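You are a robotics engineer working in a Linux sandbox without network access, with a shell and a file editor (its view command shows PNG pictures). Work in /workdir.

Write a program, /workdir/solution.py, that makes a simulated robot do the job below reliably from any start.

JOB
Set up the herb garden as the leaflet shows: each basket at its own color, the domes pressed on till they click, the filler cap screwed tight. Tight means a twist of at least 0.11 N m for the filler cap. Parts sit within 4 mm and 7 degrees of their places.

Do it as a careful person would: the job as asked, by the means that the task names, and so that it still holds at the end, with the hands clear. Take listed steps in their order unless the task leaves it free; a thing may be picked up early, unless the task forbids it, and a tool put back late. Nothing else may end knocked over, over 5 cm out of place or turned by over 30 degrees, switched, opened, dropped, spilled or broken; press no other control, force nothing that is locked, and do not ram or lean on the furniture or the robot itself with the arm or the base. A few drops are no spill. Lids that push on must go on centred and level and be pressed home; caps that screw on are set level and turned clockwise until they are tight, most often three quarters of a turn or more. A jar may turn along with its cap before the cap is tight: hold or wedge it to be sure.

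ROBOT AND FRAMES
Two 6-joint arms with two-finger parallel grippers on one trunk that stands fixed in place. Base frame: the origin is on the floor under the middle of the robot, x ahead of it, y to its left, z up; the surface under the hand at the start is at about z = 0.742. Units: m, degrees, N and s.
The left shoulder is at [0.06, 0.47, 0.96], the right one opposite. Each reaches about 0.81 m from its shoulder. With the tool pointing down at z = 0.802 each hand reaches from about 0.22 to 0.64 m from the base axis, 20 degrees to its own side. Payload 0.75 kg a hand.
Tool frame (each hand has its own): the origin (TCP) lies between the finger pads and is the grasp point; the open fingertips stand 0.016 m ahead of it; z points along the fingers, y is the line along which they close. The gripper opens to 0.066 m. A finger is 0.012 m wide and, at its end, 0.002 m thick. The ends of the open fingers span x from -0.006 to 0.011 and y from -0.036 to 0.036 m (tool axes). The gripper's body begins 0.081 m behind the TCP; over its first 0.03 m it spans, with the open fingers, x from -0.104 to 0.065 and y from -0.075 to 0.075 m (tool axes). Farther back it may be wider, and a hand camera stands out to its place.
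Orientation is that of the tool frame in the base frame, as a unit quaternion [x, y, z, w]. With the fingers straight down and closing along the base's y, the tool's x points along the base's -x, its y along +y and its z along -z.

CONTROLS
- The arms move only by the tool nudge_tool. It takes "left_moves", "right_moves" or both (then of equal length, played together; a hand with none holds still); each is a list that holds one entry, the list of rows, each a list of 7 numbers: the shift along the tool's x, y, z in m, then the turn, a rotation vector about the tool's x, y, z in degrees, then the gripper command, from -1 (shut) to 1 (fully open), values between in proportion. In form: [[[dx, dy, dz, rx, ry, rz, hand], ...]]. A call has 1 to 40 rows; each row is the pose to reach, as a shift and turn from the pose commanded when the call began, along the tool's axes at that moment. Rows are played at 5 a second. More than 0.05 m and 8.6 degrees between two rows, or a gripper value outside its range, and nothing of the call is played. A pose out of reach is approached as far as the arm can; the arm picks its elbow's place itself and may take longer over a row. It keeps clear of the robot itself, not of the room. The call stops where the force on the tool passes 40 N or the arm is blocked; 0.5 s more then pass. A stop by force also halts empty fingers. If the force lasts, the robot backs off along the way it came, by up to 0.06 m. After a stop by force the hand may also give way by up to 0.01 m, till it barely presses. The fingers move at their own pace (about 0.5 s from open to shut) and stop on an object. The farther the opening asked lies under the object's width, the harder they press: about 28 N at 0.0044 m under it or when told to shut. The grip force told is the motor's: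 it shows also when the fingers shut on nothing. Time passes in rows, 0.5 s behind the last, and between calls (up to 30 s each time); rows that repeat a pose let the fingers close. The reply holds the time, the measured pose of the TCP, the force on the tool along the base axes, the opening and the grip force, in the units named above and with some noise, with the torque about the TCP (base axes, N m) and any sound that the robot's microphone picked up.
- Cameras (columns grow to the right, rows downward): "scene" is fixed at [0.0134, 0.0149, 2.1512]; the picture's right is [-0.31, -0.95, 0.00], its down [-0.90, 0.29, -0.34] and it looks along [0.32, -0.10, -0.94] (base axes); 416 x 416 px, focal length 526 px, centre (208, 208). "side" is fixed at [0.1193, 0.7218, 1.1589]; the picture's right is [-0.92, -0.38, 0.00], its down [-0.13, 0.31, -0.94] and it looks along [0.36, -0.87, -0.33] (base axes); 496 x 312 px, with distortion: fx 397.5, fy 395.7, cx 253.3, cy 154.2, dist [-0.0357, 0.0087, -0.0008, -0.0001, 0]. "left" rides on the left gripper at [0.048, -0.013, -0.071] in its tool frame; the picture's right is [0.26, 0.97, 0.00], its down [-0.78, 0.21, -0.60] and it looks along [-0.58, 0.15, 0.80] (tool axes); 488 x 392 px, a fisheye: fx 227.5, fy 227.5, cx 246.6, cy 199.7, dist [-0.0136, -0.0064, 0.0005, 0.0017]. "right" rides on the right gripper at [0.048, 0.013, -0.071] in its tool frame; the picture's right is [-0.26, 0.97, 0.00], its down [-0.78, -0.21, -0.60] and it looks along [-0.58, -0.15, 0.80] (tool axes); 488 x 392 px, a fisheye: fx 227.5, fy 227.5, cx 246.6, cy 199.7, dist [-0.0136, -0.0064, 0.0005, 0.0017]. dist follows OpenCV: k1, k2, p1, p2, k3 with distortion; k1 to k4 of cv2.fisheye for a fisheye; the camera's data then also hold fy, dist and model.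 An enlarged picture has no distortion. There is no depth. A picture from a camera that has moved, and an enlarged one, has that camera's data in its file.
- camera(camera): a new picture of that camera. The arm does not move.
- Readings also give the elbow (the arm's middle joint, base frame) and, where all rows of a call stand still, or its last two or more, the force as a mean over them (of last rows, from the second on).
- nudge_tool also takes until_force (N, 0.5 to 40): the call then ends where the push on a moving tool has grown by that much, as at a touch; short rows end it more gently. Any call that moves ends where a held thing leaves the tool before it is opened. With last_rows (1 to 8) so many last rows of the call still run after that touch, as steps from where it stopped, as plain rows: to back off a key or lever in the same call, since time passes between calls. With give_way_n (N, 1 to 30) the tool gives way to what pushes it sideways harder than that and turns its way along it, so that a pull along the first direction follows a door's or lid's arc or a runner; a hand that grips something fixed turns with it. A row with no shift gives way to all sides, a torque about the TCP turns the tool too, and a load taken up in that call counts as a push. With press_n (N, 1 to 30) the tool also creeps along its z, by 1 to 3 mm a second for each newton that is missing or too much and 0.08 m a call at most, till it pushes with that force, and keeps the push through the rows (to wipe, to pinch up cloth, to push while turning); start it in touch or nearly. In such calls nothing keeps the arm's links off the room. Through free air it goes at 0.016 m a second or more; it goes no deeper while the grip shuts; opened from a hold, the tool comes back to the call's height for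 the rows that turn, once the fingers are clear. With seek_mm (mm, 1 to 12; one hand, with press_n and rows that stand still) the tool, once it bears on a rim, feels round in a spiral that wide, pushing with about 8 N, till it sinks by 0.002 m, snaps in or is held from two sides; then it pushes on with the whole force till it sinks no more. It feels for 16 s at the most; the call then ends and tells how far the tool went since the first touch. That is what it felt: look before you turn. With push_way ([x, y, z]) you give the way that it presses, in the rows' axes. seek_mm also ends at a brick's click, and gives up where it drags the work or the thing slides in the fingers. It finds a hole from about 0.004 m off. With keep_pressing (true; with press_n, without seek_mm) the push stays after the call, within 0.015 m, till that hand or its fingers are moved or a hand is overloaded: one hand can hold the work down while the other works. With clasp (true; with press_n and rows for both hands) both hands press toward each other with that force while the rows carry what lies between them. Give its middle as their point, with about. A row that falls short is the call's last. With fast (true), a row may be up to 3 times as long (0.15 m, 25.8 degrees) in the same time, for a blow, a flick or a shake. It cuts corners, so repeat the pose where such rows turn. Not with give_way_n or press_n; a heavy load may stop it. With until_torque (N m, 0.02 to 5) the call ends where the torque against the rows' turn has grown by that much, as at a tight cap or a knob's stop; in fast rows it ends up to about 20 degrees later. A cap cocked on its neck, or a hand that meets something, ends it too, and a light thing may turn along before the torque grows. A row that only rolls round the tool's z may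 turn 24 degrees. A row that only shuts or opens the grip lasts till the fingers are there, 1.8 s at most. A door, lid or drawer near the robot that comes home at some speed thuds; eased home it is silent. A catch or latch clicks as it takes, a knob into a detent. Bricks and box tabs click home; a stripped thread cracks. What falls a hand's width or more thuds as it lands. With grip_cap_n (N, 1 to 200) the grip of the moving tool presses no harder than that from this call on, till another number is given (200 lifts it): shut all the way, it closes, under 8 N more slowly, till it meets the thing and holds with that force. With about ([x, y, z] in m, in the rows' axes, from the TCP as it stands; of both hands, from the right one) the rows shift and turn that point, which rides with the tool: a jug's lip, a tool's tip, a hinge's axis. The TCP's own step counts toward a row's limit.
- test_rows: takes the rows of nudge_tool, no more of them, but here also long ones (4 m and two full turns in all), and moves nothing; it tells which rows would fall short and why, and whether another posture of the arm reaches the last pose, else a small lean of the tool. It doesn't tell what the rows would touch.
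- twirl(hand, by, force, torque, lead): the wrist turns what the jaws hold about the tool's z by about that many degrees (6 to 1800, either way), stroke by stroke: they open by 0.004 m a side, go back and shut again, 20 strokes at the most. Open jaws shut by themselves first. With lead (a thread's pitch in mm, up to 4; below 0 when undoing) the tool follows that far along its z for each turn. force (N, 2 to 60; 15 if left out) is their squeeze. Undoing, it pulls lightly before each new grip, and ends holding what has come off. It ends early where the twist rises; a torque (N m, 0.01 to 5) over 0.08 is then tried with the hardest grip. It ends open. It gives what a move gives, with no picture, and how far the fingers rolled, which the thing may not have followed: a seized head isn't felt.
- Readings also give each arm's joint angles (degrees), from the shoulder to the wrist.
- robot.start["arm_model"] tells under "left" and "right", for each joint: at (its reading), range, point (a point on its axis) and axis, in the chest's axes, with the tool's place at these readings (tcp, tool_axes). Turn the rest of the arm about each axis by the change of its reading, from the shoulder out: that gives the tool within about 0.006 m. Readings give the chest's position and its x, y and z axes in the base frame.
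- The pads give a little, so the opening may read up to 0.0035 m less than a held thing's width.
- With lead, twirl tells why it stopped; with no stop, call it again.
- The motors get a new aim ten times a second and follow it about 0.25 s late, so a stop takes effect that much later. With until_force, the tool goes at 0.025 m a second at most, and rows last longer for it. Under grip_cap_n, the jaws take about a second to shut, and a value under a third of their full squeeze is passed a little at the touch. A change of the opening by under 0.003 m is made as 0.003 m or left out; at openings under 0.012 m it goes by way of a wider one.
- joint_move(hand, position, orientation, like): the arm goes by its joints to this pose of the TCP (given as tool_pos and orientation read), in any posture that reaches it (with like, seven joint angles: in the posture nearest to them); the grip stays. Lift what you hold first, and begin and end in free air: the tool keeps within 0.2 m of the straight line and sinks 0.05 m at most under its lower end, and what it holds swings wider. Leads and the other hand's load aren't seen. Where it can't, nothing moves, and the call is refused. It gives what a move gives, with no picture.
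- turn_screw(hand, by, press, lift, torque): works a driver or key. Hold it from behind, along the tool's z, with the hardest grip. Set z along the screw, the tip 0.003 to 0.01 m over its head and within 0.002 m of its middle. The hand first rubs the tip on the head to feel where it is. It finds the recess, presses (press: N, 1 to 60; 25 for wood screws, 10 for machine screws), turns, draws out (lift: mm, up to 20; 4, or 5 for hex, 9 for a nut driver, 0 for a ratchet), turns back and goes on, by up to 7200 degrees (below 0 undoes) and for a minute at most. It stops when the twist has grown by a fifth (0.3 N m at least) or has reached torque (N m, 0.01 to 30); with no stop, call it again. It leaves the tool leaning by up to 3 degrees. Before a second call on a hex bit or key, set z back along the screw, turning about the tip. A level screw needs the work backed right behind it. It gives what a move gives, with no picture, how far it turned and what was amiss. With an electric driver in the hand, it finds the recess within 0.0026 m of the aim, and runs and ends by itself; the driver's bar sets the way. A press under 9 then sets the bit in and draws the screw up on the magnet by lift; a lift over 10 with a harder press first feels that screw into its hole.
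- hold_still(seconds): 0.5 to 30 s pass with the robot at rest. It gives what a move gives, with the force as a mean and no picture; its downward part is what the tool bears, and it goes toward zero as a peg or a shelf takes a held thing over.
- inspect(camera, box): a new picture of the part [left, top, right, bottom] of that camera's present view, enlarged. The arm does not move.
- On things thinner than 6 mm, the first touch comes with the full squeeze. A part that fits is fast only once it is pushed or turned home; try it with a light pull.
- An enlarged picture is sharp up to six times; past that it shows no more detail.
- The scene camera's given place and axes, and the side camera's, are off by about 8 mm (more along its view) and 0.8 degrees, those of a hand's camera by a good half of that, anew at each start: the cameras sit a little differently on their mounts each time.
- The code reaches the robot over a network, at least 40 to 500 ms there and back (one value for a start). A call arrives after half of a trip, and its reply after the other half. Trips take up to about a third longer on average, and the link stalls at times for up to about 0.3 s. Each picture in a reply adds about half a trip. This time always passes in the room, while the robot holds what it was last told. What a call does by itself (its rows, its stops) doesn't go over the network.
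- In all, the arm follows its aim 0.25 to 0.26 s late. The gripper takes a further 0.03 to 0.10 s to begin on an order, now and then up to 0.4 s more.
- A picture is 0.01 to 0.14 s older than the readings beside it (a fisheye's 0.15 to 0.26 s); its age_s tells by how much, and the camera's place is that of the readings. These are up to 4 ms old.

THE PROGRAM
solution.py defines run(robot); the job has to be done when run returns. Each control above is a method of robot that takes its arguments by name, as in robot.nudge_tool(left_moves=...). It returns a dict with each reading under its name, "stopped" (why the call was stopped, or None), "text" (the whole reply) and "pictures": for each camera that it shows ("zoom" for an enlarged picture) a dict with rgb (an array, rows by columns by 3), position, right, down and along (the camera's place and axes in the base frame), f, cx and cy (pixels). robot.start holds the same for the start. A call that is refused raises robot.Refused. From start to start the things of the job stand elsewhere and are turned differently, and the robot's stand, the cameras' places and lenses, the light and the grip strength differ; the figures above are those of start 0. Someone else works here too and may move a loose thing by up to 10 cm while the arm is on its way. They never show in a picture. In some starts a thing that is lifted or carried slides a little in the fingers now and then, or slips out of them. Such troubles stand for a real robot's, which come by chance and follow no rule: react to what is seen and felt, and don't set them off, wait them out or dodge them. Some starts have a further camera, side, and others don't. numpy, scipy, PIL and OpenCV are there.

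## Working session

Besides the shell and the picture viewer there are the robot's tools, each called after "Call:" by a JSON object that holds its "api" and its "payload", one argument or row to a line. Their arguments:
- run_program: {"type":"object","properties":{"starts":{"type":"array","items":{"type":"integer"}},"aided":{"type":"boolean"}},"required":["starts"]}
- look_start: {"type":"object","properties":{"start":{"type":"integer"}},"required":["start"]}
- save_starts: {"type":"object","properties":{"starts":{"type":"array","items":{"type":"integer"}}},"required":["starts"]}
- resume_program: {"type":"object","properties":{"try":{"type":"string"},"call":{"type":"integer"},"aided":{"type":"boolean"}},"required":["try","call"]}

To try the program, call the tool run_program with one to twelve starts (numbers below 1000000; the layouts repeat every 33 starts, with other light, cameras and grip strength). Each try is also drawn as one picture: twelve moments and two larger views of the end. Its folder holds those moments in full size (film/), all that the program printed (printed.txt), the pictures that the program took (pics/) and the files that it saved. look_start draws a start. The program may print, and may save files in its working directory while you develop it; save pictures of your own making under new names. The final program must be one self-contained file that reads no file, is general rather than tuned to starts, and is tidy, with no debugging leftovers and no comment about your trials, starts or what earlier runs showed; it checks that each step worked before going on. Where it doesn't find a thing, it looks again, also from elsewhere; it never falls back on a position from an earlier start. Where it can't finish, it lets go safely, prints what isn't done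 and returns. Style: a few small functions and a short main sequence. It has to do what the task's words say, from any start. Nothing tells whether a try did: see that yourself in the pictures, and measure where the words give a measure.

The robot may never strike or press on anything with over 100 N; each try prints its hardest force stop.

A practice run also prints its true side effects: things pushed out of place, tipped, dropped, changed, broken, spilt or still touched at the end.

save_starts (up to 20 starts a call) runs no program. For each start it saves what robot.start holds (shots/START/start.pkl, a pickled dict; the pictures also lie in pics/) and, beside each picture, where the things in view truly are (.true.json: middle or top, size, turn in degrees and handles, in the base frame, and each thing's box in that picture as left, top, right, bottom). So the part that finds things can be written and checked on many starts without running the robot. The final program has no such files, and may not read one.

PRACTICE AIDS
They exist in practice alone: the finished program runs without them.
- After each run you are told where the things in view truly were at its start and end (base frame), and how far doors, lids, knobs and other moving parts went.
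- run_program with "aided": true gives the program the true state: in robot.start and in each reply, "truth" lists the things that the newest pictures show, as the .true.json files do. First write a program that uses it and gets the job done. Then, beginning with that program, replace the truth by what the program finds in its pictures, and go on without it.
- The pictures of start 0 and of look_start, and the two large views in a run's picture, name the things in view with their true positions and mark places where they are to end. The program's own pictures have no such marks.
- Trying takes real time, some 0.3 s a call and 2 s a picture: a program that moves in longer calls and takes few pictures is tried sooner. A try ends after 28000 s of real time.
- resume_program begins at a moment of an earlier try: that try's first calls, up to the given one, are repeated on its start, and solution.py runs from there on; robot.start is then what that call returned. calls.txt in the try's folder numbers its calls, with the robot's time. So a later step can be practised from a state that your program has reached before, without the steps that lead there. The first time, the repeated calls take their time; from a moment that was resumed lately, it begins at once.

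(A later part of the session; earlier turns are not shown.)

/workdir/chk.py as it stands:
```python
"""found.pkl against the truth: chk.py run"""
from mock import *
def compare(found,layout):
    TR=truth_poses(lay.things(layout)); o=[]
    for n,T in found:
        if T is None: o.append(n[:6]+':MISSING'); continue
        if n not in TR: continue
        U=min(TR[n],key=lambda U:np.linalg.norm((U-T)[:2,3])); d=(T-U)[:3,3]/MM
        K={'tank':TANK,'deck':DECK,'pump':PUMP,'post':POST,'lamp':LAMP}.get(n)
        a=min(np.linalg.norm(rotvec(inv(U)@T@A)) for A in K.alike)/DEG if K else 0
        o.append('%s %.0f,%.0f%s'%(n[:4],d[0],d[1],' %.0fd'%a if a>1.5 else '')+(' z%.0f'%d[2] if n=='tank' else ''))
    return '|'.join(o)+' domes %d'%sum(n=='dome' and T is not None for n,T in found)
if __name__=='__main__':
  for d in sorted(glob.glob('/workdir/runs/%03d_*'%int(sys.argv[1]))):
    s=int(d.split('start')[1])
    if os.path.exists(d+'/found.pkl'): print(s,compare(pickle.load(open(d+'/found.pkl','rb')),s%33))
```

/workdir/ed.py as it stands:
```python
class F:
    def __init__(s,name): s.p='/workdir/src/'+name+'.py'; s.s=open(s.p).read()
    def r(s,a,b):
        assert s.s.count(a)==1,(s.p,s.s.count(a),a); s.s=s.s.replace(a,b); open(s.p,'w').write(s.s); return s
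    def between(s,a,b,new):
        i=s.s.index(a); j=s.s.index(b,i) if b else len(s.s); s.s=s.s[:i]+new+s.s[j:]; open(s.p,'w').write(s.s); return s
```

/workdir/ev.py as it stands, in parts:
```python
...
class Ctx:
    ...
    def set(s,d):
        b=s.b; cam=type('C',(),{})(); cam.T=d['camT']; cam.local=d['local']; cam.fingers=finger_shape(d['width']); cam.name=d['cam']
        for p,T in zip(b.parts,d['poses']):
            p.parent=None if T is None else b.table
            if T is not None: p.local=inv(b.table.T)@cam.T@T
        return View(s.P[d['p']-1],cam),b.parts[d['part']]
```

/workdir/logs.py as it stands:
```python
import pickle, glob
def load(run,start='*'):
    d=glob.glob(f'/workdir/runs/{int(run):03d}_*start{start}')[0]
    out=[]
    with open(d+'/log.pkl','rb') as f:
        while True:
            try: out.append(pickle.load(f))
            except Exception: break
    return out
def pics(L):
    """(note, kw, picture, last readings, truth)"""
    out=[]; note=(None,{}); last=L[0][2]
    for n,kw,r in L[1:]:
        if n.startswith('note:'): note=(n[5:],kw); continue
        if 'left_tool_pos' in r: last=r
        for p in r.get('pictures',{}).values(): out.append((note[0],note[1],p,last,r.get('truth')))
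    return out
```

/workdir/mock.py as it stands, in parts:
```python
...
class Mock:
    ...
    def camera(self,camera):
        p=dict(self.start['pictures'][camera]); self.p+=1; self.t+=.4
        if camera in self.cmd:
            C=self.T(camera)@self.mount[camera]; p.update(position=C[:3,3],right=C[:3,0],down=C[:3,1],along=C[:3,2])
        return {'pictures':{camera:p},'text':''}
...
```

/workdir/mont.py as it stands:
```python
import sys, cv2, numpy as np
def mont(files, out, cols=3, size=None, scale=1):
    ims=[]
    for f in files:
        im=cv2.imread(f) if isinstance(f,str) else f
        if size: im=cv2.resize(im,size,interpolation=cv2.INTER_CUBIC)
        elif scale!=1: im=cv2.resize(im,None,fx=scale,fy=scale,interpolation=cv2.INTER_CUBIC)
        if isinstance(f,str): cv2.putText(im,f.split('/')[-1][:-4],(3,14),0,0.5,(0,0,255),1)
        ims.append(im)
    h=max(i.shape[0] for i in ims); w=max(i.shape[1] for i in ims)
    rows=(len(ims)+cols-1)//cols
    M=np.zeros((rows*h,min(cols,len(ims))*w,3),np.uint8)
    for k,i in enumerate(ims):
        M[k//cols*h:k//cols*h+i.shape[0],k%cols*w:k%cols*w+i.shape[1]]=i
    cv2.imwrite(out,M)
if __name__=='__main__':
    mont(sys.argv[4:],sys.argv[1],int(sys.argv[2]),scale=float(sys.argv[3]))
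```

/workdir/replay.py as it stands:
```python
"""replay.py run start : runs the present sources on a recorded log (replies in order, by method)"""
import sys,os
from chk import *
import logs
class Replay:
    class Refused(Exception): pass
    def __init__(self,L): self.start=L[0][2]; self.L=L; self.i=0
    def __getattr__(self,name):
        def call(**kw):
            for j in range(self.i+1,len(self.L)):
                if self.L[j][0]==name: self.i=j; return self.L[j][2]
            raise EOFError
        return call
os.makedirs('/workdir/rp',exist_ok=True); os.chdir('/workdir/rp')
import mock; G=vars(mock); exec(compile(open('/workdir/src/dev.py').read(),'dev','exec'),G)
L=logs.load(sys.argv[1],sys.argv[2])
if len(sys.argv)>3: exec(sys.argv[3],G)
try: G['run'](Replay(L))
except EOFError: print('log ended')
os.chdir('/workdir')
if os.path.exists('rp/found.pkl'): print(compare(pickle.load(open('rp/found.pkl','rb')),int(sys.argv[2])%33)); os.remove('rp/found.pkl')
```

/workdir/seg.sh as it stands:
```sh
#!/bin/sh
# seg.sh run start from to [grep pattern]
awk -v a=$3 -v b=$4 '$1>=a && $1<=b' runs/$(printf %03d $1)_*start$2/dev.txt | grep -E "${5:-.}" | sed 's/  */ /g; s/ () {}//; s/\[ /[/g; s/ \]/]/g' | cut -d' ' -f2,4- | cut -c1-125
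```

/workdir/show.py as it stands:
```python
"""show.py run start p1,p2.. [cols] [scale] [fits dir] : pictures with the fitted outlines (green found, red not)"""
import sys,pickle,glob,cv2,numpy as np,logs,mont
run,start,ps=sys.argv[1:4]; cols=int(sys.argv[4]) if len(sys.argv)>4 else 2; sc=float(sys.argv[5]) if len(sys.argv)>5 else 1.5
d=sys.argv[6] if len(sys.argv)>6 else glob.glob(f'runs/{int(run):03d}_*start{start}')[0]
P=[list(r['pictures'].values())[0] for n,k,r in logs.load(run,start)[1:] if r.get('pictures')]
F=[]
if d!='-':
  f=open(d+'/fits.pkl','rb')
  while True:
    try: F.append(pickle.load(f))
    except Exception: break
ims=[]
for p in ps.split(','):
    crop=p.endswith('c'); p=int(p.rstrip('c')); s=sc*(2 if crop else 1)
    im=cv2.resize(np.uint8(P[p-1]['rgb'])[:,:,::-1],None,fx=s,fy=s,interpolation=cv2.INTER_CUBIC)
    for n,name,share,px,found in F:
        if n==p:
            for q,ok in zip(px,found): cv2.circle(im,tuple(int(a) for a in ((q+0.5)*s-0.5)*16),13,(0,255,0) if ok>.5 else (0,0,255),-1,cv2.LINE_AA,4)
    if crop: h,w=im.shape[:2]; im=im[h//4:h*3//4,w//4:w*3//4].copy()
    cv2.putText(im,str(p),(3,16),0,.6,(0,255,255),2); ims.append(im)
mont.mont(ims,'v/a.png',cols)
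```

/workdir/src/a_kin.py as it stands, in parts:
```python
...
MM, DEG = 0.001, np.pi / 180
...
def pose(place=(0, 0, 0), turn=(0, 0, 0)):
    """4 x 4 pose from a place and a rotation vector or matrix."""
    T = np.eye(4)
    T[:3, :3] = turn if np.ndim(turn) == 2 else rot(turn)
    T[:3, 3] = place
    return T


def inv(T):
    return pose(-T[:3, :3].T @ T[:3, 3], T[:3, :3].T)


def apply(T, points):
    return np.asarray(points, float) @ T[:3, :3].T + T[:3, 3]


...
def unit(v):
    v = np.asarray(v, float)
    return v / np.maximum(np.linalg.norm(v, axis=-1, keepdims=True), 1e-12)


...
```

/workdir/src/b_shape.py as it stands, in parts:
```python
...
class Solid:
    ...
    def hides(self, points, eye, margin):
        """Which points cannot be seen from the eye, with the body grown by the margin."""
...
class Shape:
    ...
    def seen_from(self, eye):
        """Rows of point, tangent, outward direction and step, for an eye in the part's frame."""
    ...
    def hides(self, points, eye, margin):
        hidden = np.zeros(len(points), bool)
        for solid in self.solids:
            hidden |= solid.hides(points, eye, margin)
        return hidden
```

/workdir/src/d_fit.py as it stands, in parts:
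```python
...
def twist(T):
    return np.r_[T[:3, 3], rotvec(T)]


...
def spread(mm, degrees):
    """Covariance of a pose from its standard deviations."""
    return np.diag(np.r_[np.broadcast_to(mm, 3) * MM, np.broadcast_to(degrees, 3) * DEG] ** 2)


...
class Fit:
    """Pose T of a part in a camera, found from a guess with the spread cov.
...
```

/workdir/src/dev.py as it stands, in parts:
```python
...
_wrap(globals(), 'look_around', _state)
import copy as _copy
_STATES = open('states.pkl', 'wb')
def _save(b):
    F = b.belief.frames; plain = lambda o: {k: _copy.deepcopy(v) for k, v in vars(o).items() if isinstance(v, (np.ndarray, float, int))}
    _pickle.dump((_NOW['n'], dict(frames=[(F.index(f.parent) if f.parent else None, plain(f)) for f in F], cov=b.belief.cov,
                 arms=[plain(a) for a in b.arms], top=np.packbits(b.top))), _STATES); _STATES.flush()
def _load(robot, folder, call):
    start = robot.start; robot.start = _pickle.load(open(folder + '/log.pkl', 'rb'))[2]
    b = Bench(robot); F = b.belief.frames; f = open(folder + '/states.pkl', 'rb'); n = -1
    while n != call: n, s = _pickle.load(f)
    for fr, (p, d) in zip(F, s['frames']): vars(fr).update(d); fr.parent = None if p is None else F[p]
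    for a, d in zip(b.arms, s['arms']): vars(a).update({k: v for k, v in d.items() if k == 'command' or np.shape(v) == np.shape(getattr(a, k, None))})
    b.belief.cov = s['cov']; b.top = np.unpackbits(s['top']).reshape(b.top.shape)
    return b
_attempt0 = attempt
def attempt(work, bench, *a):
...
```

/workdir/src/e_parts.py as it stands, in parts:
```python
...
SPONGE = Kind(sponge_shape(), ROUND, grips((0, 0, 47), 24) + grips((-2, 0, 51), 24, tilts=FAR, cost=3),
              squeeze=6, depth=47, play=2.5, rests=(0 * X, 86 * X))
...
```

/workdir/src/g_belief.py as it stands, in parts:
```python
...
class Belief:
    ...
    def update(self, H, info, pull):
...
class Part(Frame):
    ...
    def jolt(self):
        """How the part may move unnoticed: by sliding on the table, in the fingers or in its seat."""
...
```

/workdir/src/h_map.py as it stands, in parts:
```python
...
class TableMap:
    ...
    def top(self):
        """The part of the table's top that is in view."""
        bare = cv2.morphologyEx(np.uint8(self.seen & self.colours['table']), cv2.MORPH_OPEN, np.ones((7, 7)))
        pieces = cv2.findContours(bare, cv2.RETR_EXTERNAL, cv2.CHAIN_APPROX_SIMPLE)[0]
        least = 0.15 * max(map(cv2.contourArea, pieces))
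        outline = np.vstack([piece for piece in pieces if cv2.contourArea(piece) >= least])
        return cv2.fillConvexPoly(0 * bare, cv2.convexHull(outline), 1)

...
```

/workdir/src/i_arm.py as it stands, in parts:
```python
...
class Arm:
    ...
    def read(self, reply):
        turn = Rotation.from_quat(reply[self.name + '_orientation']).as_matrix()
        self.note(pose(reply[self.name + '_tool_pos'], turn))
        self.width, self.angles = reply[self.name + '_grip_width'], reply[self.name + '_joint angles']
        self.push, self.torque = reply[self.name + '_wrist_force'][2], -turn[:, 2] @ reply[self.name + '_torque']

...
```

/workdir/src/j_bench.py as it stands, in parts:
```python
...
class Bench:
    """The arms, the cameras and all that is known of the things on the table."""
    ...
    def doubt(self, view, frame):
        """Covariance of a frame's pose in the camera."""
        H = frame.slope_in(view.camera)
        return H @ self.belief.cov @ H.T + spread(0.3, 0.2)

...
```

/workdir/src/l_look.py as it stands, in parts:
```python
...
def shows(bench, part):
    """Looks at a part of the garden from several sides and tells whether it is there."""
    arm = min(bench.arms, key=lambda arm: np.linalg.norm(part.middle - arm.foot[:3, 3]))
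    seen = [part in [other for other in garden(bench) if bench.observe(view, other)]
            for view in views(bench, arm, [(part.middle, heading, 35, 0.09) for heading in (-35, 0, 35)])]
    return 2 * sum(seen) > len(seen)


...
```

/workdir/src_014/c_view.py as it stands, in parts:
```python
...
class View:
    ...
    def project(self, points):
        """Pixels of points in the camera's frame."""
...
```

```bash
cd /workdir && sh seg.sh 17 35 309 361 "line|travel|grip|LOWER|fit.*sponge|TROUB" | grep -v scene | cut -c1-115; echo; sh seg.sh 17 35 403 424 "grip|LOWER|fit.*sponge|TROUB"
```

```text
309 p120 travel right [0.6 -0.12 0.84] miss [-1.5 0.28 -2.96] q [28. 53. 53. 21. 51. 137.]
310 p121 fit right sponge 0.94 44 m 1.30 [-0.1 0. 0.2 0. -0. -0.]
311 p121 line right miss [0.66 0.12 2.3] [0.24 -0.03 -0.24] F [2.9, 1.5, 2.2] w 33.7
312 p121 line right miss [3.82 0.63 8.83] [0.87 -0.78 -0.87] F [2.2, 0.7, 9.3] w 33.5 () {'push': 0}
313 p122 fit right sponge 0.97 48 m 1.31 [-0.6 -0.1 0.3 0.1 -0.2 0.]
314 p122 line right miss [4.19 1.03 8.49] [1.02 -0.61 -1.01] F [-0.7, -0.6, 6.9] w 33.5 () {'push': 0}
315 p123 fit right sponge 1.00 48 m 1.32 [-0.4 -0.1 0.2 -0. 0. -0.]
316 p123 line right miss [4.01 0.93 8.16] [1.14 -0.49 -1.12] F [1.8, 0.6, 8.2] w 33.5 () {'push': 0}
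317 p124 fit right sponge 1.00 48 m 1.35 [-0.2 -0. 0.2 -0. 0.1 -0.]
318 p124 line right miss [3.63 0.65 7.95] [0.93 -0.33 -1.16] F [2.5, 1.2, 5.9] w 33.5 () {'push': 0}
319 p125 fit right sponge 1.00 46 m 1.35 [-0.3 0. 0.1 0. -0.1 0.]
319 p125 TROUBLE it is not between the fingers
322 p125 travel right [0.21 -0.58 1.08] miss [1.71 -1.84 -0.1] q [-36. -32. 116. 1. 97. -4.]
335 p137 travel right [0.61 -0.11 0.85] miss [0.58 -0.64 -1.96] q [36. 52. 52. -14. 49. 26.]
336 p138 fit right sponge 0.98 60 m 1.43 [-0.3 0.3 -0.4 -0. -0.1 -0.]
337 p138 line right miss [0.78 -0.09 0.98] [0.11 -0. 0.03] F [0.4, 0.0, 2.7] w 33.7
338 p138 line right miss [0.46 -0.47 1.74] [0.12 0.01 0.07] F [2.2, 1.3, 3.0] w 33.7 () {'push': 0}
339 p139 fit right sponge 1.00 38 m 1.39 [0.1 0. 0.2 -0. 0. -0.]
340 p139 grip (0, 6) w 20.8 3.7
342 p140 fit right sponge 0.94 58 m 1.34 [5.6 0.4 -1.9 -0.2 -0.7 0.]
343 p140 travel right [0.47 0.03 0.91] miss [-1.51 1.41 0.47] q [49. 45. 54. 5. 53. -9.]
344 p141 fit right sponge 0.90 59 m 1.36 [-0.4 0.7 -0.4 0.2 0.1 0.]
345 p141 line right miss [0.87 -0.41 1.31] [0.25 0.14 -0.14] F [1.2, 0.4, 2.9] w 20.8 (None,) {}
346 p142 fit right sponge 0.96 59 m 1.40 [-0.4 0.6 -0.2 0.4 0.2 0.]
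346 p142 LOWER 51 beside 1.1 above 52.1 [-0.5 1. 52.1 0.2 0.5 -0.1] ()
347 p142 line right miss [0.48 -0.48 2.61] [0.1 -0.41 -0.22] F [-4.6, -4.9, 3.6] w 19.7 (0,) {}
348 p143 fit right sponge 0.98 44 m 1.22 [-1.7 2. -1.5 -0.3 -0.2 -0.5]
348 p143 LOWER 41 beside 3.3 above 42.0 [-1.6 2.8 42. 0.1 -0. -0.2] (0,)
349 p143 line right miss [4.1 4.17 13.89] [1.39 -1.42 0.14] F [3.8, 5.4, 9.2] w 19.4 (0,) {}
350 p144 fit right sponge 0.32 27 m 0.03 [0.3 -0.4 0.5 -0.6 -0.6 0.]
350 p144 LOWER 5 beside 8.1 above 18.9 [-4.9 6.4 18.9 1.5 1.1 0.2] (0,)
351 p144 line right miss [2.26 2.93 11.01] [0.86 -1.21 0.18] F [3.3, 4.1, 7.2] w 19.3 (1,) {}
352 p145 fit right sponge 0.51 25 m 0.28 [-0.2 0.3 1.3 0.2 -0. 0.]
352 p145 LOWER 5 beside 4.9 above 15.6 [-3.2 3.7 15.6 1.2 0.6 0.2] (1,)
353 p145 line right miss [0.78 0.62 5.26] [0.49 -0.41 0.01] F [0.4, 0.9, 6.8] w 19.0 (2,) {}
354 p146 fit right sponge 0.33 21 m -0.27 [-0.2 0.4 0.6 0.2 0.2 0.]
354 p146 LOWER 5 beside 1.7 above 10.0 [-1.2 1.2 10. 0.4 0.4 0.1] (2,)
355 p146 line right miss [0.39 0.03 3.42] [0.21 -0.31 0.12] F [-1.5, -1.7, 5.7] w 18.8 (3,) {}
356 p147 fit right sponge 0.31 21 m -0.10 [-1.3 1.1 1.1 1.3 1.4 0.]
356 p147 LOWER 5 beside 0.4 above 8.3 [-0.2 0.3 8.3 0.2 0.1 0.2] (3,)
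357 p147 line right miss [0.03 -0.73 -0.13] [-0.1 0.11 -0.16] F [-4.4, -4.7, 6.2] w 18.6 (5,) {}
358 p148 fit right sponge 0.49 21 m 0.15 [1. -1.8 1.2 -2.4 -1.4 -0.]
358 p148 LOWER 5 beside 0.8 above 4.3 [0.7 -0.5 4.3 -0.2 -0.1 -0.2] (5,)
359 p148 grip (0.0286,) w 28.6 0.1
361 p149 fit right sponge 0.65 36 m 0.75 [1. -1.2 -1.2 3.9 2.9 -0.]
361 p149 TROUBLE it does not show in its place

405 p173 fit right sponge 0.98 75 m 1.47 [0.3 0.5 -0.4 -0. -0.1 -0.]
408 p174 fit right sponge 0.99 75 m 1.58 [0.3 -0.2 -0.1 -0. 0. -0.]
409 p174 grip (0, 6) w 20.8 4.1
411 p175 fit right sponge 0.91 59 m 1.26 [5.7 -1.2 -2.4 0.7 -1.6 0.]
413 p176 fit right sponge 0.92 58 m 1.29 [-0.4 0.5 -0.4 0.2 0.2 0.]
413 p176 fit right sponge 0.95 36 m 1.18 [-0.6 0.4 -0.5 0.2 0.8 -0.]
415 p177 fit right sponge 0.94 58 m 1.32 [0.1 0. -0.1 -0. -0.2 0.]
415 p177 fit right sponge 0.87 27 m 1.09 [-0.2 0.1 -0. 0.1 0.2 0.]
415 p177 LOWER 51 beside 1.0 above 51.0 [0.9 0.5 51. 0. -0.2 -0.1] ()
417 p178 fit right sponge 0.99 44 m 1.30 [0.2 0. -0.1 -0.2 -0.4 0.]
417 p178 fit right sponge 0.96 18 m 0.98 [0.1 0.1 -0.1 0.1 -0.1 -0.]
417 p178 LOWER 41 beside 1.5 above 42.3 [-1.4 -0.3 42.3 -0.2 -0.1 0.1] (0,)
419 p179 fit right sponge 0.38 23 m -0.02 [-0.1 -0. -0.1 0.1 0. 0.]
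419 p179 LOWER 5 beside 4.4 above 11.2 [-3. 3.2 11.2 0.7 0.8 0.4] (0,)
421 p180 fit right sponge 0.38 21 m 0.04 [1.5 -1.6 -0.2 -2. -1.7 -0.]
421 p180 LOWER 5 beside 1.3 above 6.5 [-1.3 0.1 6.5 0.1 0.4 0.1] (1,)
422 p180 grip (0.029400000000000003,) w 29.0 0.1
424 p181 fit right sponge 0.83 13 m 0.50 [0. 0. -0.1 0.1 0.1 0.]
424 p181 fit right sponge 0.48 36 m 0.31 [-0.1 0.6 -1.3 -2.9 0.1 -0.]
424 p181 TROUBLE it does not show in its place
```

```bash
cd /workdir && python3 show.py 17 35 139c,140c,143c,144c,148c,149c,179c,180c,181c 3 1.1
```

```text
(no output)
```

View /workdir/v/a.png

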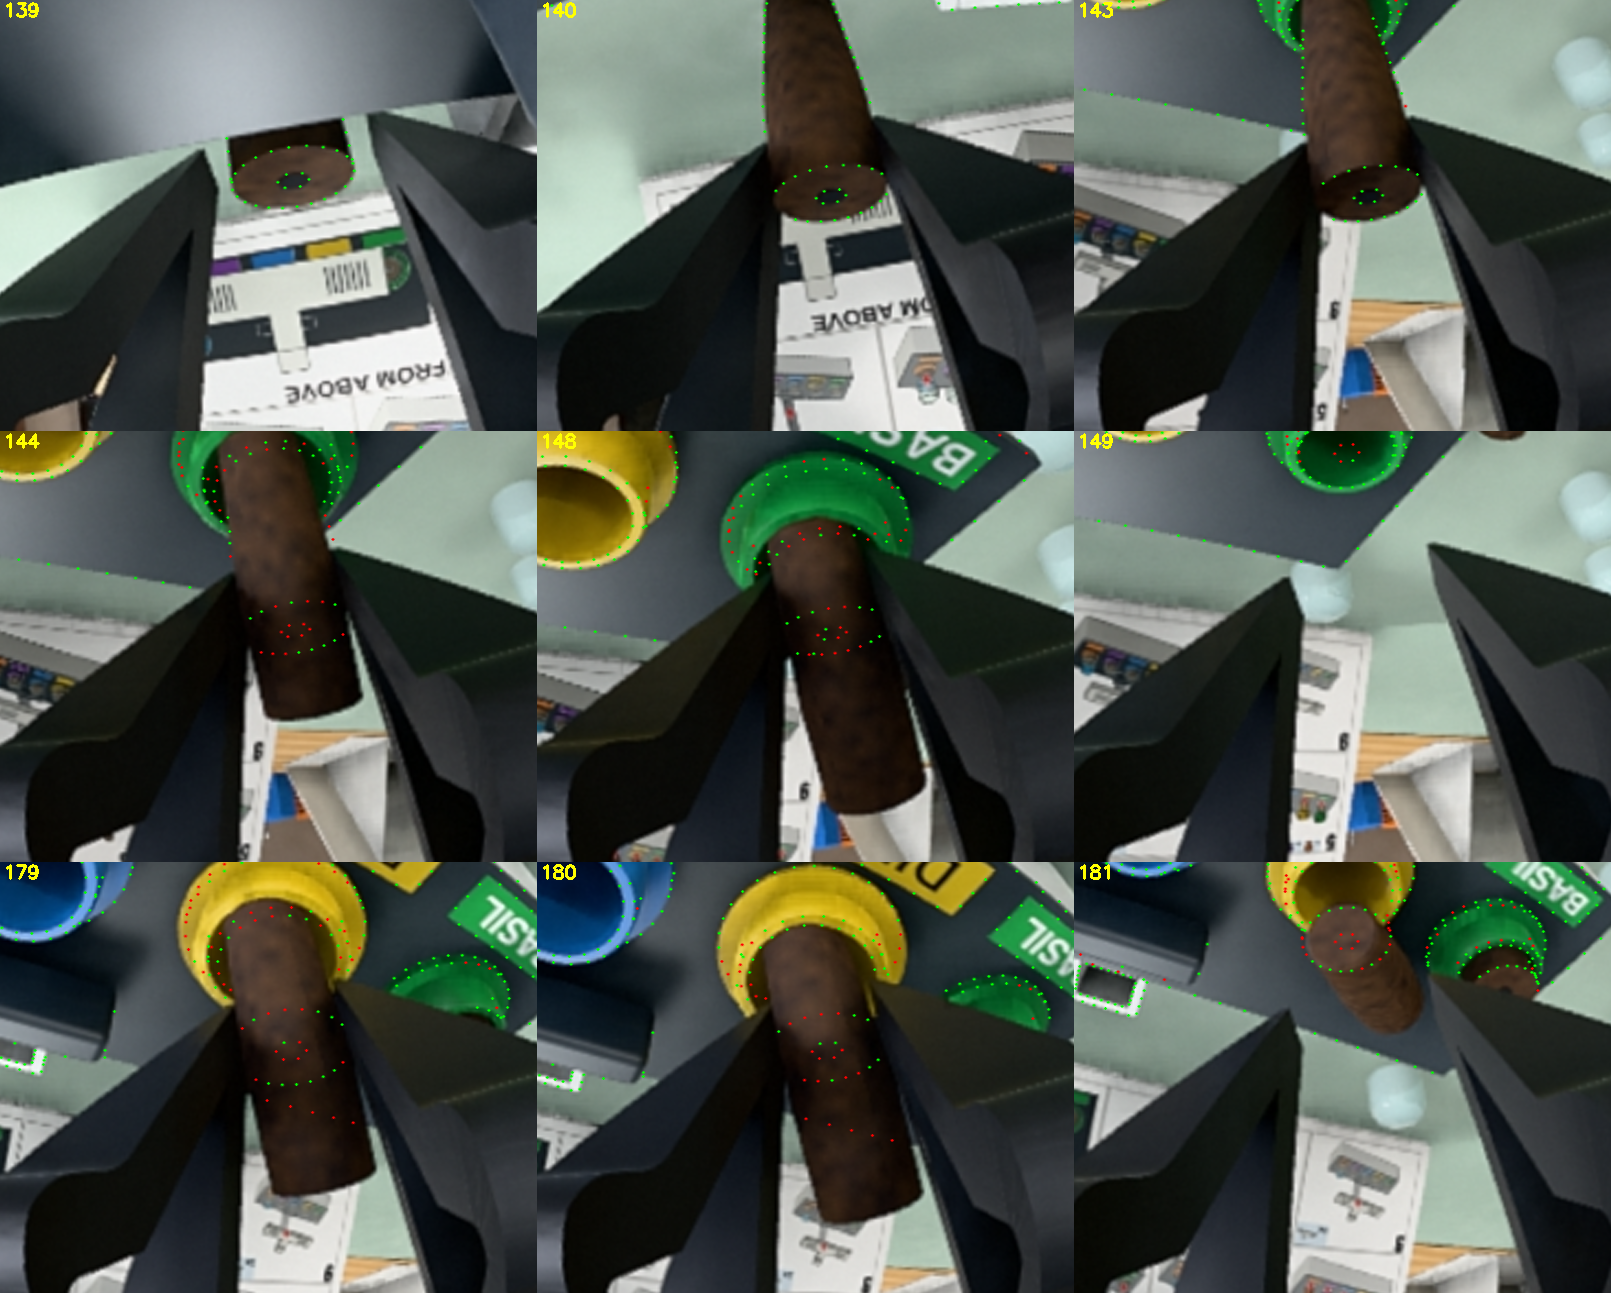

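```bash
cd /workdir && for s in 35 37; do grep -E "grip \(0,|fit (left|right)" runs/017_start$s/dev.txt | grep -A1 "grip (0," | grep -v "^--" | sed 's/  */ /g' | cut -d' ' -f5- | paste - - | sed 's/grip (0, //; s/fit //; s/ m [0-9.]*//; s/\[ /[/' | cut -c1-90 | awk 'NR<=26'; done | sort -k5,6 | awk '{print}' | grep -v "tank" ; cat dump.py ev.py
```

```text
10) w 35.5 9.4	left dome 0.86 48 [0.8 -1.6 -1.4 -3.7 2.4 0. ]
10) w 35.7 9.0	left dome 0.76 52 [0.7 -0.5 -0.3 -0.1 0.1 0. ]
10) w 35.9 7.6	left dome 0.76 55 [-0.5 -0.5 0.3 -0.6 1.3 -0. ]
10) w 35.9 8.8	left dome 1.00 34 [0.1 -0.4 -1.7 0.4 0.8 -0. ]
10) w 35.9 9.0	left dome 0.80 53 [2.2 -0.9 -1.6 0.1 -3.7 -0. ]
6) w 20.4 5.4	left sponge 0.89 48 [-1.1 -0.3 -1.6 0.2 0.5 0. ]
15) w 30.6 12.2	right blue basket 0.91 95 [-0.5 -0.5 0.1 -0. -0.4 0. ]
15) w 31.7 12.5	right blue basket 0.96 85 [0.7 -1.2 0.5 0.1 -0.4 0. ]
28) w 11.5 27.7	right deck 0.91 158 [-0.3 -0.5 0.3 -0.2 0.1 0. ]
28) w 11.6 27.3	right deck 0.94 142 [0.4 -0.5 0.4 -0.2 0.2 0.1]
10) w 34.6 8.9	right dome 0.87 53 [-0.6 0.6 -0. 1.8 -1.4 -0. ]
10) w 34.8 8.3	right dome 0.86 48 [0.2 0.5 1.1 -0.7 -0.8 0. ]
10) w 35.9 7.8	right dome 0.92 48 [-0.7 0.7 -1. -1. -0.3 0. ]
18) w 32.2 16.3	right filler cap 1.00 55 [0.2 -0.9 0.2 -1.4 0.2 0. ]
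18) w 32.3 15.6	right filler cap 0.96 49 [0.5 -0. -0.2 1.2 0.6 0. ]
15) w 31.4 12.4	right green basket 0.95 97 [1.3 -0.2 0.4 0.1 0.1 0. ]
15) w 31.6 12.9	right green basket 0.94 108 [0.5 0.2 -0.1 0. -0.4 -0. ]
15) w 31.7 12.8	right orange basket 0.91 90 [0.4 0.2 -0. 0. -0.4 0. ]
15) w 31.7 16.1	right orange basket 0.95 85 [0.3 0.7 0.1 -0.1 -0.3 -0. ]
28) w 21.1 24.3	right post 0.89 87 [-0.8 -2. -0.7 -2.4 0.8 0.9]
28) w 29.2 26.1	right pump 1.00 51 [0.1 0.6 0.5 0.1 0.3 -0. ]
28) w 39.1 24.9	right pump 0.99 54 [-0.9 -1.1 0.6 -0.5 -0.3 0. ]
28) w 39.2 26.2	right pump 0.97 54 [-0.7 0.1 0.3 0.3 -0.1 -0.2]
15) w 31.2 13.0	right purple basket 0.94 80 [-0.4 1. 0.3 -0.3 -0.6 -0. ]
15) w 31.7 12.7	right purple basket 0.96 89 [0.7 -0.3 0.1 -0.1 -0.7 0. ]
6) w 19.6 7.1	right sponge 0.79 52 [2.5 2. -1.7 0.8 -1.2 0. ]
6) w 19.7 6.5	right sponge 0.91 61 [11.3 4.1 -2.6 1.4 -1.9 2.8]
6) w 20.1 5.4	right sponge 0.90 59 [7.1 3.2 -1.1 0.9 -0.1 3.2]
6) w 20.5 4.4	right sponge 0.94 60 [3.3 1. -1.9 0.3 -1.2 0. ]
6) w 20.7 4.6	right sponge 0.87 57 [3.4 -0.5 -2.4 -1.2 -1.6 0.4]
6) w 20.8 3.7	right sponge 0.94 58 [5.6 0.4 -1.9 -0.2 -0.7 0. ]
6) w 20.8 4.1	right sponge 0.91 59 [5.7 -1.2 -2.4 0.7 -1.6 0. ]
6) w 21.3 3.8	right sponge 0.90 59 [-0.2 3.7 -2. 1. -1.8 0. ]
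15) w 31.1 12.5	right yellow basket 0.94 100 [0.2 -0.3 -0. -0.1 -0.2 0. ]
15) w 31.2 12.5	right yellow basket 0.93 93 [-0. 0.3 0.4 -0.3 -0.5 -0. ]
"""dump.py run start lastpic : replays and stores each observe's inputs"""
import sys
run,start,last=sys.argv[1:4]
sys.argv[3]='''
import pickle
_OBS=[]; _ob=Bench.observe
def _observe(b,view,part):
    if view.number>%s: raise EOFError
    d=dict(p=view.number,part=b.parts.index(part),name=part.name,cam=view.camera.name,held=any(a.load is part for a in b.arms),doubt=b.doubt(view,part),jolt=part.jolt(),guess=inv(view.T)@part.T,
       width=[round(a.width/MM) for a in b.arms if a.camera is view.camera][0],local=view.camera.local.copy())
    ok=_ob(b,view,part); d.update(ok=ok,poses=[inv(view.T)@p.T if p.parent else None for p in b.parts],camT=view.T); _OBS.append(d); return ok
Bench.observe=_observe
import atexit; atexit.register(lambda: pickle.dump(_OBS,open('/workdir/obs/%s_%s.pkl','wb')))
'''%(last,run,start)
exec(open('/workdir/replay.py').read())
"""offline access to dumped observations"""
from mock import *
import logs
class Ctx:
    def __init__(s,run,start):
        L=logs.load(run,start); s.P=[list(r['pictures'].values())[0] for n,k,r in L[1:] if r.get('pictures')]
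        R=type('R',(),{})(); R.start=L[0][2]; s.b=Bench(R); s.O=pickle.load(open(f'/workdir/obs/{run}_{start}.pkl','rb'))
    def set(s,d):
        b=s.b; cam=type('C',(),{})(); cam.T=d['camT']; cam.local=d['local']; cam.fingers=finger_shape(d['width']); cam.name=d['cam']
        for p,T in zip(b.parts,d['poses']):
            p.parent=None if T is None else b.table
            if T is not None: p.local=inv(b.table.T)@cam.T@T
        return View(s.P[d['p']-1],cam),b.parts[d['part']]
```

```bash
cd /workdir && (python3 dump.py 17 35 182 > /dev/null 2>&1 & python3 dump.py 17 37 280 >/dev/null 2>&1; wait); cat > t.py <<'E'
from ev import *
import mont
def squashed(sx,sy):
    S=np.array([sx,sy,1]); base=SPONGE.shape
    def seen(eye):
        e=base.seen_from(eye/S).copy(); e=e[~base.hides(e[:,:3],eye/S,-.15*MM)]; e[:,:3]*=S; e[:,3:6]=unit(e[:,3:6]*S); return e
    return seen
ims=[]
for st in (35,37):
    c=Ctx(17,st); last=None
    for d in c.O:
        if d['name']=='sponge' and d['held'] and (last is None or d['p']>last+1):
            view,part=c.set(d); G=d['guess']; y=(inv(d['local']@G))[:3,1]; G=G@pose(turn=Z*np.arctan2(-y[0],y[1]))
            res=[]
            for sx in (1,1.03,1.06,1.09):
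              for sy in np.arange(.8,1.01,.02):
                f=squashed(sx,sy)
                def edges_at(T):
                    e=f(inv(T)[:3,3]); U=d['local']@T
                    e=e[view.shows(view.project(apply(T,e[:,:3])))]
                    return e[~view.camera.fingers.hides(apply(U,e[:,:3]),d['local'][:3,3],.8*MM)]
                fit=Fit(view,part,edges_at,G,spread(1,1.5)); res.append((fit.merit,sx,sy,fit))
            res.sort(key=lambda r:-r[0]); fit=res[0][3]
            print(st,d['p'],'w',d['width'],[('%.2f %.2f %.2f'%r[:3]) for r in res[:3]],'%.2f'%fit.share,(twist(inv(G)@fit.T)/np.repeat([MM,DEG],3)).round(1))
        if d['name']=='sponge' and d['held']: last=d['p']
E
python3 t.py
```

```text
35 23 w 20 ['1.58 1.03 0.88', '1.57 1.00 0.88', '1.56 1.06 0.88'] 1.00 [ 1.4 -0.7  0.2  0.7 -0.4  0.1]
```

```bash
cd /workdir && python3 dump.py 17 37 280 2>&1 | tail -12 | cut -c1-200; diff <(cut -c1-60 rp/dev.txt) <(cut -c1-60 runs/017_start37/dev.txt) | head -8
```

```text
                      ~~~~~^^^^^^^
  File "/workdir/src/y_main.py", line 16, in steps
    for colour, hole in zip(label_colours(bench), HOLES):
                            ~~~~~~~~~~~~~^^^^^^^
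  File "dev", line 28, in g
    def reply(self):
            ^^^^^^^^
  File "/workdir/src/l_look.py", line 101, in label_colours
    bench.observe(view, bench.deck)
    ~~~~~~~~~~~~~^^^^^^^^^^^^^^^^^^
  File "<string>", line 7, in _observe
IndexError: list index out of range
309c309,2012
<  162  314 p58 END cpu 20
---
>  162  314 p58    fit scene deck 0.88 291 m 2.21 [-0.3 -0.3  
>  162  314 p58 LABELS ['green', 'yellow', 'blue', 'purple', '
>  162  314 p58 STEP green basket
>  162  314 p58 PLAN green basket [ 0.38 -0.32] right tilt 20 
>  163  320 p58    travel right [ 0.38 -0.32  0.85] miss [-0.2
```

```bash
cd /workdir && python3 - <<'E'
from ed import F
F('dev').r("import copy as _copy",'''_OBS = open('obs.pkl', 'wb'); _ob = Bench.observe
def _observe(b, view, part):
    d = dict(p=view.number, part=b.parts.index(part), name=part.name, cam=view.camera.name, held=any(a.load is part for a in b.arms), doubt=b.doubt(view, part), jolt=part.jolt(), guess=inv(view.T) @ part.T,
             width=([round(a.width / MM) for a in b.arms if a.camera is view.camera] + [66])[0], local=view.camera.local.copy())
    ok = _ob(b, view, part); d.update(ok=ok, poses=[np.float32(inv(view.T) @ p.T) if p.located else None for p in b.parts], camT=view.T); _pickle.dump(d, _OBS); _OBS.flush(); return ok
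Bench.observe = _observe
import copy as _copy''').r("top=np.packbits(b.top))","top=np.packbits(b.top), clutter=np.packbits(b.clutter))").r("    return b\n","    b.clutter = np.unpackbits(s.get('clutter', 0 * s['top'])).reshape(b.top.shape) > 0\n    return b\n")
s=open('ev.py').read().replace("s.O=pickle.load(open(f'/workdir/obs/{run}_{start}.pkl','rb'))","""s.O=[]
        f=open(glob.glob(f'/workdir/runs/{run:03d}_*start{start}/obs.pkl')[0],'rb')
        while True:
            try: s.O.append(pickle.load(f))
            except Exception: break"""); open('ev.py','w').write(s)
E
for s in 35 37; do python3 replay.py 17 $s >/dev/null 2>&1; cp rp/obs.pkl runs/017_start$s/; done; python3 t.py
```

```text
35 23 w 20 ['1.58 1.03 0.88', '1.57 1.00 0.88', '1.56 1.06 0.88'] 1.00 [ 1.4 -0.7  0.2  0.7 -0.4  0.1]
35 140 w 21 ['1.55 1.03 0.92', '1.55 1.00 0.92', '1.54 1.00 0.90'] 1.00 [ 1.4 -0.4 -0.2 -0.2  0.2 -0.1]
35 167 w 20 ['1.41 1.00 0.90', '1.41 1.00 0.88', '1.39 1.00 0.86'] 0.99 [-0.4  0.1 -0.4 -0.6  0.3 -0.2]
35 175 w 21 ['1.52 1.00 0.90', '1.50 1.03 0.92', '1.50 1.00 0.92'] 0.99 [ 1.  -0.4  0.3  0.8 -0.5  0.1]
37 102 w 20 ['1.55 1.00 0.90', '1.53 1.03 0.92', '1.53 1.00 0.88'] 0.96 [ 1.6 -1.7  1.4  0.5  0.3  0.1]
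37 110 w 21 ['1.52 1.00 0.92', '1.52 1.00 0.90', '1.51 1.03 0.94'] 1.00 [ 1.5  0.8  0.2 -1.6 -0.9 -0.1]
37 119 w 20 ['1.51 1.00 0.88', '1.50 1.03 0.90', '1.50 1.00 0.86'] 0.99 [ 0.7 -0.1  0.  -0.  -0.  -0.3]
37 127 w 21 ['1.55 1.00 0.90', '1.55 1.00 0.92', '1.53 1.03 0.94'] 1.00 [ 0.2  0.2  0.8  0.  -0.3 -0. ]
37 135 w 21 ['1.49 1.00 0.90', '1.46 1.03 0.90', '1.46 1.00 0.88'] 0.99 [ 0.5 -1.1  0.4 -1.4 -0.4 -0. ]
```

```bash
cd /workdir && sed -i "s/base=SPONGE.shape/base=part.kind.shape/; s/d\['name'\]=='sponge'/d['name'] in ('dome','filler cap','green basket')/g; s/for sx in (1,1.03,1.06,1.09)/for sx in (.98,1,1.02,1.04,1.06)/; s/np.arange(.8,1.01,.02)/np.arange(.9,1.025,.01)/" t.py && sed -i "s/print(st,d\['p'\],/print(d['name'][:5],d['p'],/" t.py && python3 t.py
```

```text
fille 62 w 32 ['1.37 0.98 0.99', '1.36 0.98 1.00', '1.35 1.00 1.00'] 0.98 [ 0.1 -0.4  0.8 -0.8 -1.   0. ]
green 83 w 32 ['1.75 1.00 1.01', '1.75 1.00 1.00', '1.75 1.04 1.02'] 0.95 [ 0.3  0.5 -0.3  0.4 -0.1  0. ]
fille 44 w 32 ['1.32 0.98 0.98', '1.31 0.98 0.99', '1.31 1.00 1.00'] 0.98 [-0.1 -0.1  0.9  0.6 -0.2 -0. ]
green 61 w 31 ['1.76 0.98 0.99', '1.75 0.98 0.98', '1.74 1.00 1.00'] 0.96 [-0.7 -1.2  1.   0.1 -0.4 -0. ]
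dome 143 w 36 ['1.12 0.98 0.94', '1.11 1.04 0.96', '1.10 0.98 0.93'] 0.83 [-0.3  0.2  0.4 -0.9 -0.5  0.1]
dome 156 w 36 ['1.39 0.98 0.94', '1.38 1.00 0.96', '1.38 1.02 0.98'] 1.00 [ 0.2 -0.5  2.6  0.6  0.1  0.6]
dome 167 w 36 ['0.97 0.98 0.90', '0.95 0.98 0.94', '0.95 0.98 0.91'] 0.86 [ 1.4 -0.9 -0.4  0.5 -0.3  0.3]
dome 172 w 35 ['1.12 1.02 0.96', '1.12 1.04 0.97', '1.12 1.04 0.96'] 0.92 [ 0.4  0.5  0.   0.5 -0.   0. ]
dome 189 w 35 ['1.15 0.98 0.94', '1.11 0.98 0.93', '1.11 1.00 0.94'] 0.88 [ 0.8  1.1 -0.6 -1.2 -0.6  0.1]
dome 194 w 36 ['1.17 1.02 0.95', '1.17 1.00 0.95', '1.17 1.00 0.94'] 0.88 [ 0.9  0.9 -0.2  1.8  0.7 -0.5]
dome 207 w 36 ['1.10 1.00 0.96', '1.10 0.98 0.96', '1.09 0.98 0.90'] 0.85 [-1.8 -0.3  0.7  0.4 -0.5 -0.1]
dome 212 w 35 ['1.35 1.04 0.96', '1.35 1.04 0.97', '1.34 1.02 0.95'] 1.00 [ 0.8 -0.2  0.8  0.8  0.6 -0.3]
```

```bash
cd /workdir && sh seg.sh 17 37 600 640 "line|travel|grip|LOWER|fit.*post|TROUB" | cut -c1-115 | head -48; sh seg.sh 17 37 641 702 "LOWER 30|TROUB"; sh seg.sh 17 37 680 702 "fit.*post|grip"
```

```text
600 p227 travel right [0.6 -0.51 0.81] miss [0.28 0.37 0.05] q [-5. 38. 85. 8. 41. -34.]
601 p228 fit right post 0.92 103 m 1.46 [-0.1 0.1 1.3 -0.2 -0.3 -0.2]
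602 p228 line right miss [0.92 -0.73 1.06] [0.04 -0.14 -0.05] F [1.5, -0.5, 2.8] w 31.9
603 p228 line right miss [0.77 -0.5 1.94] [0.05 0. -0.13] F [-4.3, -0.3, 5.6] w 32.1 () {'push': 0}
604 p229 fit right post 0.88 111 m 1.47 [0.5 1.5 -0.6 0.2 0.4 -0.5]
605 p229 grip (0, 28) w 21.1 25.1
607 p230 fit right post 0.96 70 m 1.60 [-0.5 3.1 1.5 -1.7 -0.1 -2.6]
608 p230 travel right [0.51 -0.12 0.93] miss [1.26 0.27 0.3] q [56. 36. 90. -92. 58. -57.]
609 p231 fit right post 0.97 67 m 1.56 [0.3 -0.6 1.3 -0.8 -0.3 0.2]
610 p231 line right miss [1.08 -1.98 0.16] [-0.11 -0.08 -0.22] F [0.5, 1.5, 1.6] w 21.1 (None,) {}
611 p232 fit right post 0.94 70 m 1.55 [-0.2 0.7 -1.2 0.9 0.3 -0.2]
611 p232 LOWER 40 beside 3.7 above 38.9 [2. 2. 38.9 0.8 0.1 -0.4] ()
612 p232 line right miss [0.61 1.42 -0.93] [-0.15 -0.05 0.13] F [0.5, 1.3, -5.2] w 21.1 (None,) {}
613 p233 fit right post 0.98 75 m 1.62 [-0.2 0.3 -1.1 0.1 0.1 -0.]
613 p233 LOWER 40 beside 2.2 above 38.2 [-2. 1. 38.2 0. -0. 0.2] ()
614 p233 line right miss [-0.68 0.24 -0.24] [0.03 0.14 0.16] F [4.9, 8.5, -6.1] w 21.1 (None,) {}
615 p234 fit right post 0.97 75 m 1.64 [-0.1 0.3 -0.2 0.1 0.1 -0.]
615 p234 LOWER 40 beside 0.3 above 39.7 [-0.3 0.1 39.7 -0. 0. 0.1] ()
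616 p234 line right miss [-0.06 0.08 3.98] [-0.11 -0.37 0.25] F [-1.3, -1.4, 6.2] w 21.1 (0,) {}
617 p235 fit right post 1.00 67 m 1.63 [-0.1 -0. -0. -0.2 -0. 0.1]
617 p235 LOWER 30 beside 0.6 above 33.9 [0. 0.4 33.9 0. -0.2 0.3] (0,)
618 p235 line right miss [-0.6 0.41 0.82] [0.09 0.16 0.08] F [-0.2, -0.6, -6.5] w 21.1 (None,) {}
619 p236 fit right post 0.99 75 m 1.66 [-0.1 0.2 -0. 0.2 0.1 -0.]
619 p236 LOWER 40 beside 0.6 above 40.6 [-0.4 -0.2 40.6 -0.1 0.1 -0.1] ()
620 p236 line right miss [-0.52 0.61 4.62] [-0.16 -0.42 0.49] F [0.4, 0.3, 5.5] w 21.1 (0,) {}
621 p237 fit right post 0.99 67 m 1.64 [0. -0.2 0.1 -0.4 -0.1 0.2]
621 p237 LOWER 30 beside 0.4 above 34.8 [-0.5 -0.3 34.8 -0. -0.3 0.6] (0,)
622 p237 line right miss [-0.4 1.27 -0.59] [0.21 0.09 0.21] F [0.2, 0.4, -5.5] w 21.1 (None,) {}
623 p238 fit right post 0.99 75 m 1.65 [-0. 0. -0. -0. 0. -0.]
623 p238 LOWER 40 beside 1.6 above 39.6 [-1.3 0.1 39.6 -0.2 0.2 0.1] ()
624 p238 line right miss [-0.77 -0.17 -1.18] [0.13 0.05 0.1] F [5.9, 8.5, -4.3] w 21.1 (None,) {}
625 p239 fit right post 0.99 75 m 1.66 [-0. 0. -0. 0. 0. 0.]
625 p239 LOWER 40 beside 0.5 above 38.8 [0. -0.4 38.8 -0.1 0.1 0.1] ()
626 p239 line right miss [0.61 1.52 4.81] [0.2 -0.31 0.15] F [-4.8, -7.2, 5.0] w 21.1 (0,) {}
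627 p240 fit right post 0.97 73 m 1.63 [-0. 0. 0. -0.1 -0. 0.]
627 p240 LOWER 30 beside 2.3 above 35.0 [-1.8 0.8 35. 0.1 0.2 0.2] (0,)
628 p240 line right miss [0.58 1.44 -0.36] [-0.11 -0.15 0.23] F [5.3, 7.9, -6.2] w 21.1 (None,) {}
629 p241 fit right post 0.98 75 m 1.64 [0. -0. 0. -0.1 0. -0.1]
629 p241 LOWER 40 beside 1.1 above 39.8 [-1.1 0.5 39.8 0.1 -0.2 0.2] ()
630 p241 line right miss [-0.39 -0.32 -0.55] [-0.07 0.09 -0.24] F [3.3, 4.1, -4.8] w 21.1 (None,) {}
631 p242 fit right post 0.98 75 m 1.63 [-0.1 0.1 0. 0.1 0.1 0.]
631 p242 LOWER 40 beside 0.9 above 39.5 [0.7 0.1 39.4 -0.1 -0.1 -0.2] ()
632 p242 line right miss [-0.65 -0.08 -0.55] [0.03 0.2 -0.05] F [5.0, 7.9, -4.9] w 21.1 (None,) {}
633 p243 fit right post 1.00 75 m 1.65 [-0. 0. -0. -0. 0. 0.1]
633 p243 LOWER 40 beside 0.7 above 39.4 [0.3 -0.2 39.4 -0.2 -0. -0.1] ()
634 p243 line right miss [0.26 -0.24 3.83] [-0.18 -0.51 0.1] F [-2.2, -4.1, 5.9] w 21.1 (0,) {}
635 p244 fit right post 0.99 67 m 1.63 [-0.1 0.1 0.1 0. 0.1 0.]
635 p244 LOWER 30 beside 1.3 above 34.2 [-0. 0.8 34.2 0.4 -0.1 -0.] (0,)
641 p247 LOWER 30 beside 1.0 above 35.0 [-0.2 -0.1 34.9 0.3 0.5 -0.] (0,)
645 p249 LOWER 30 beside 1.7 above 34.9 [-1.7 -0.2 34.8 -0.8 -0.6 0.7] (0,)
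653 p253 LOWER 30 beside 0.9 above 33.9 [-0.1 0.6 33.9 0.2 -0.3 0.1] (0,)
661 p257 LOWER 30 beside 1.3 above 34.8 [-1.2 0.4 34.8 0.3 -0.1 0.3] (0,)
665 p259 LOWER 30 beside 0.5 above 33.4 [0.1 -0. 33.4 0.3 0.1 0.3] (0,)
669 p261 LOWER 30 beside 0.7 above 34.5 [-0.6 -0.1 34.5 0.1 0. 0.1] (0,)
673 p263 LOWER 30 beside 0.6 above 34.8 [-0.2 -0.5 34.7 0. -0.4 0.2] (0,)
679 p266 LOWER 30 beside 1.4 above 34.7 [0.4 0.8 34.7 0.4 0. -0.] (0,)
679 p266 TROUBLE it does not go in
700 p279 TROUBLE it is not where it was
683 p267 fit right post 1.00 82 m 1.64 [-0.2 -0.1 0.4 0.2 0.2 -0.1]
685 p267 grip (0.031100000000000003,) w 31.0 0.1
687 p268 fit right post 1.00 98 m 1.58 [0. 1.8 0.5 0.2 -0.3 0.6]
698 p278 fit scene post 0.83 114 m 1.23 [0.1 -1.5 2.1 -0.3 -0. 0.1]
700 p279 fit right post 0.48 89 m 0.83 [0.1 -3. -0.4 0.5 0. 0.1]
```

```bash
cd /workdir && python3 show.py 17 37 230,233,238,265,268,279 3 1.15
```

```text
(no output)
```

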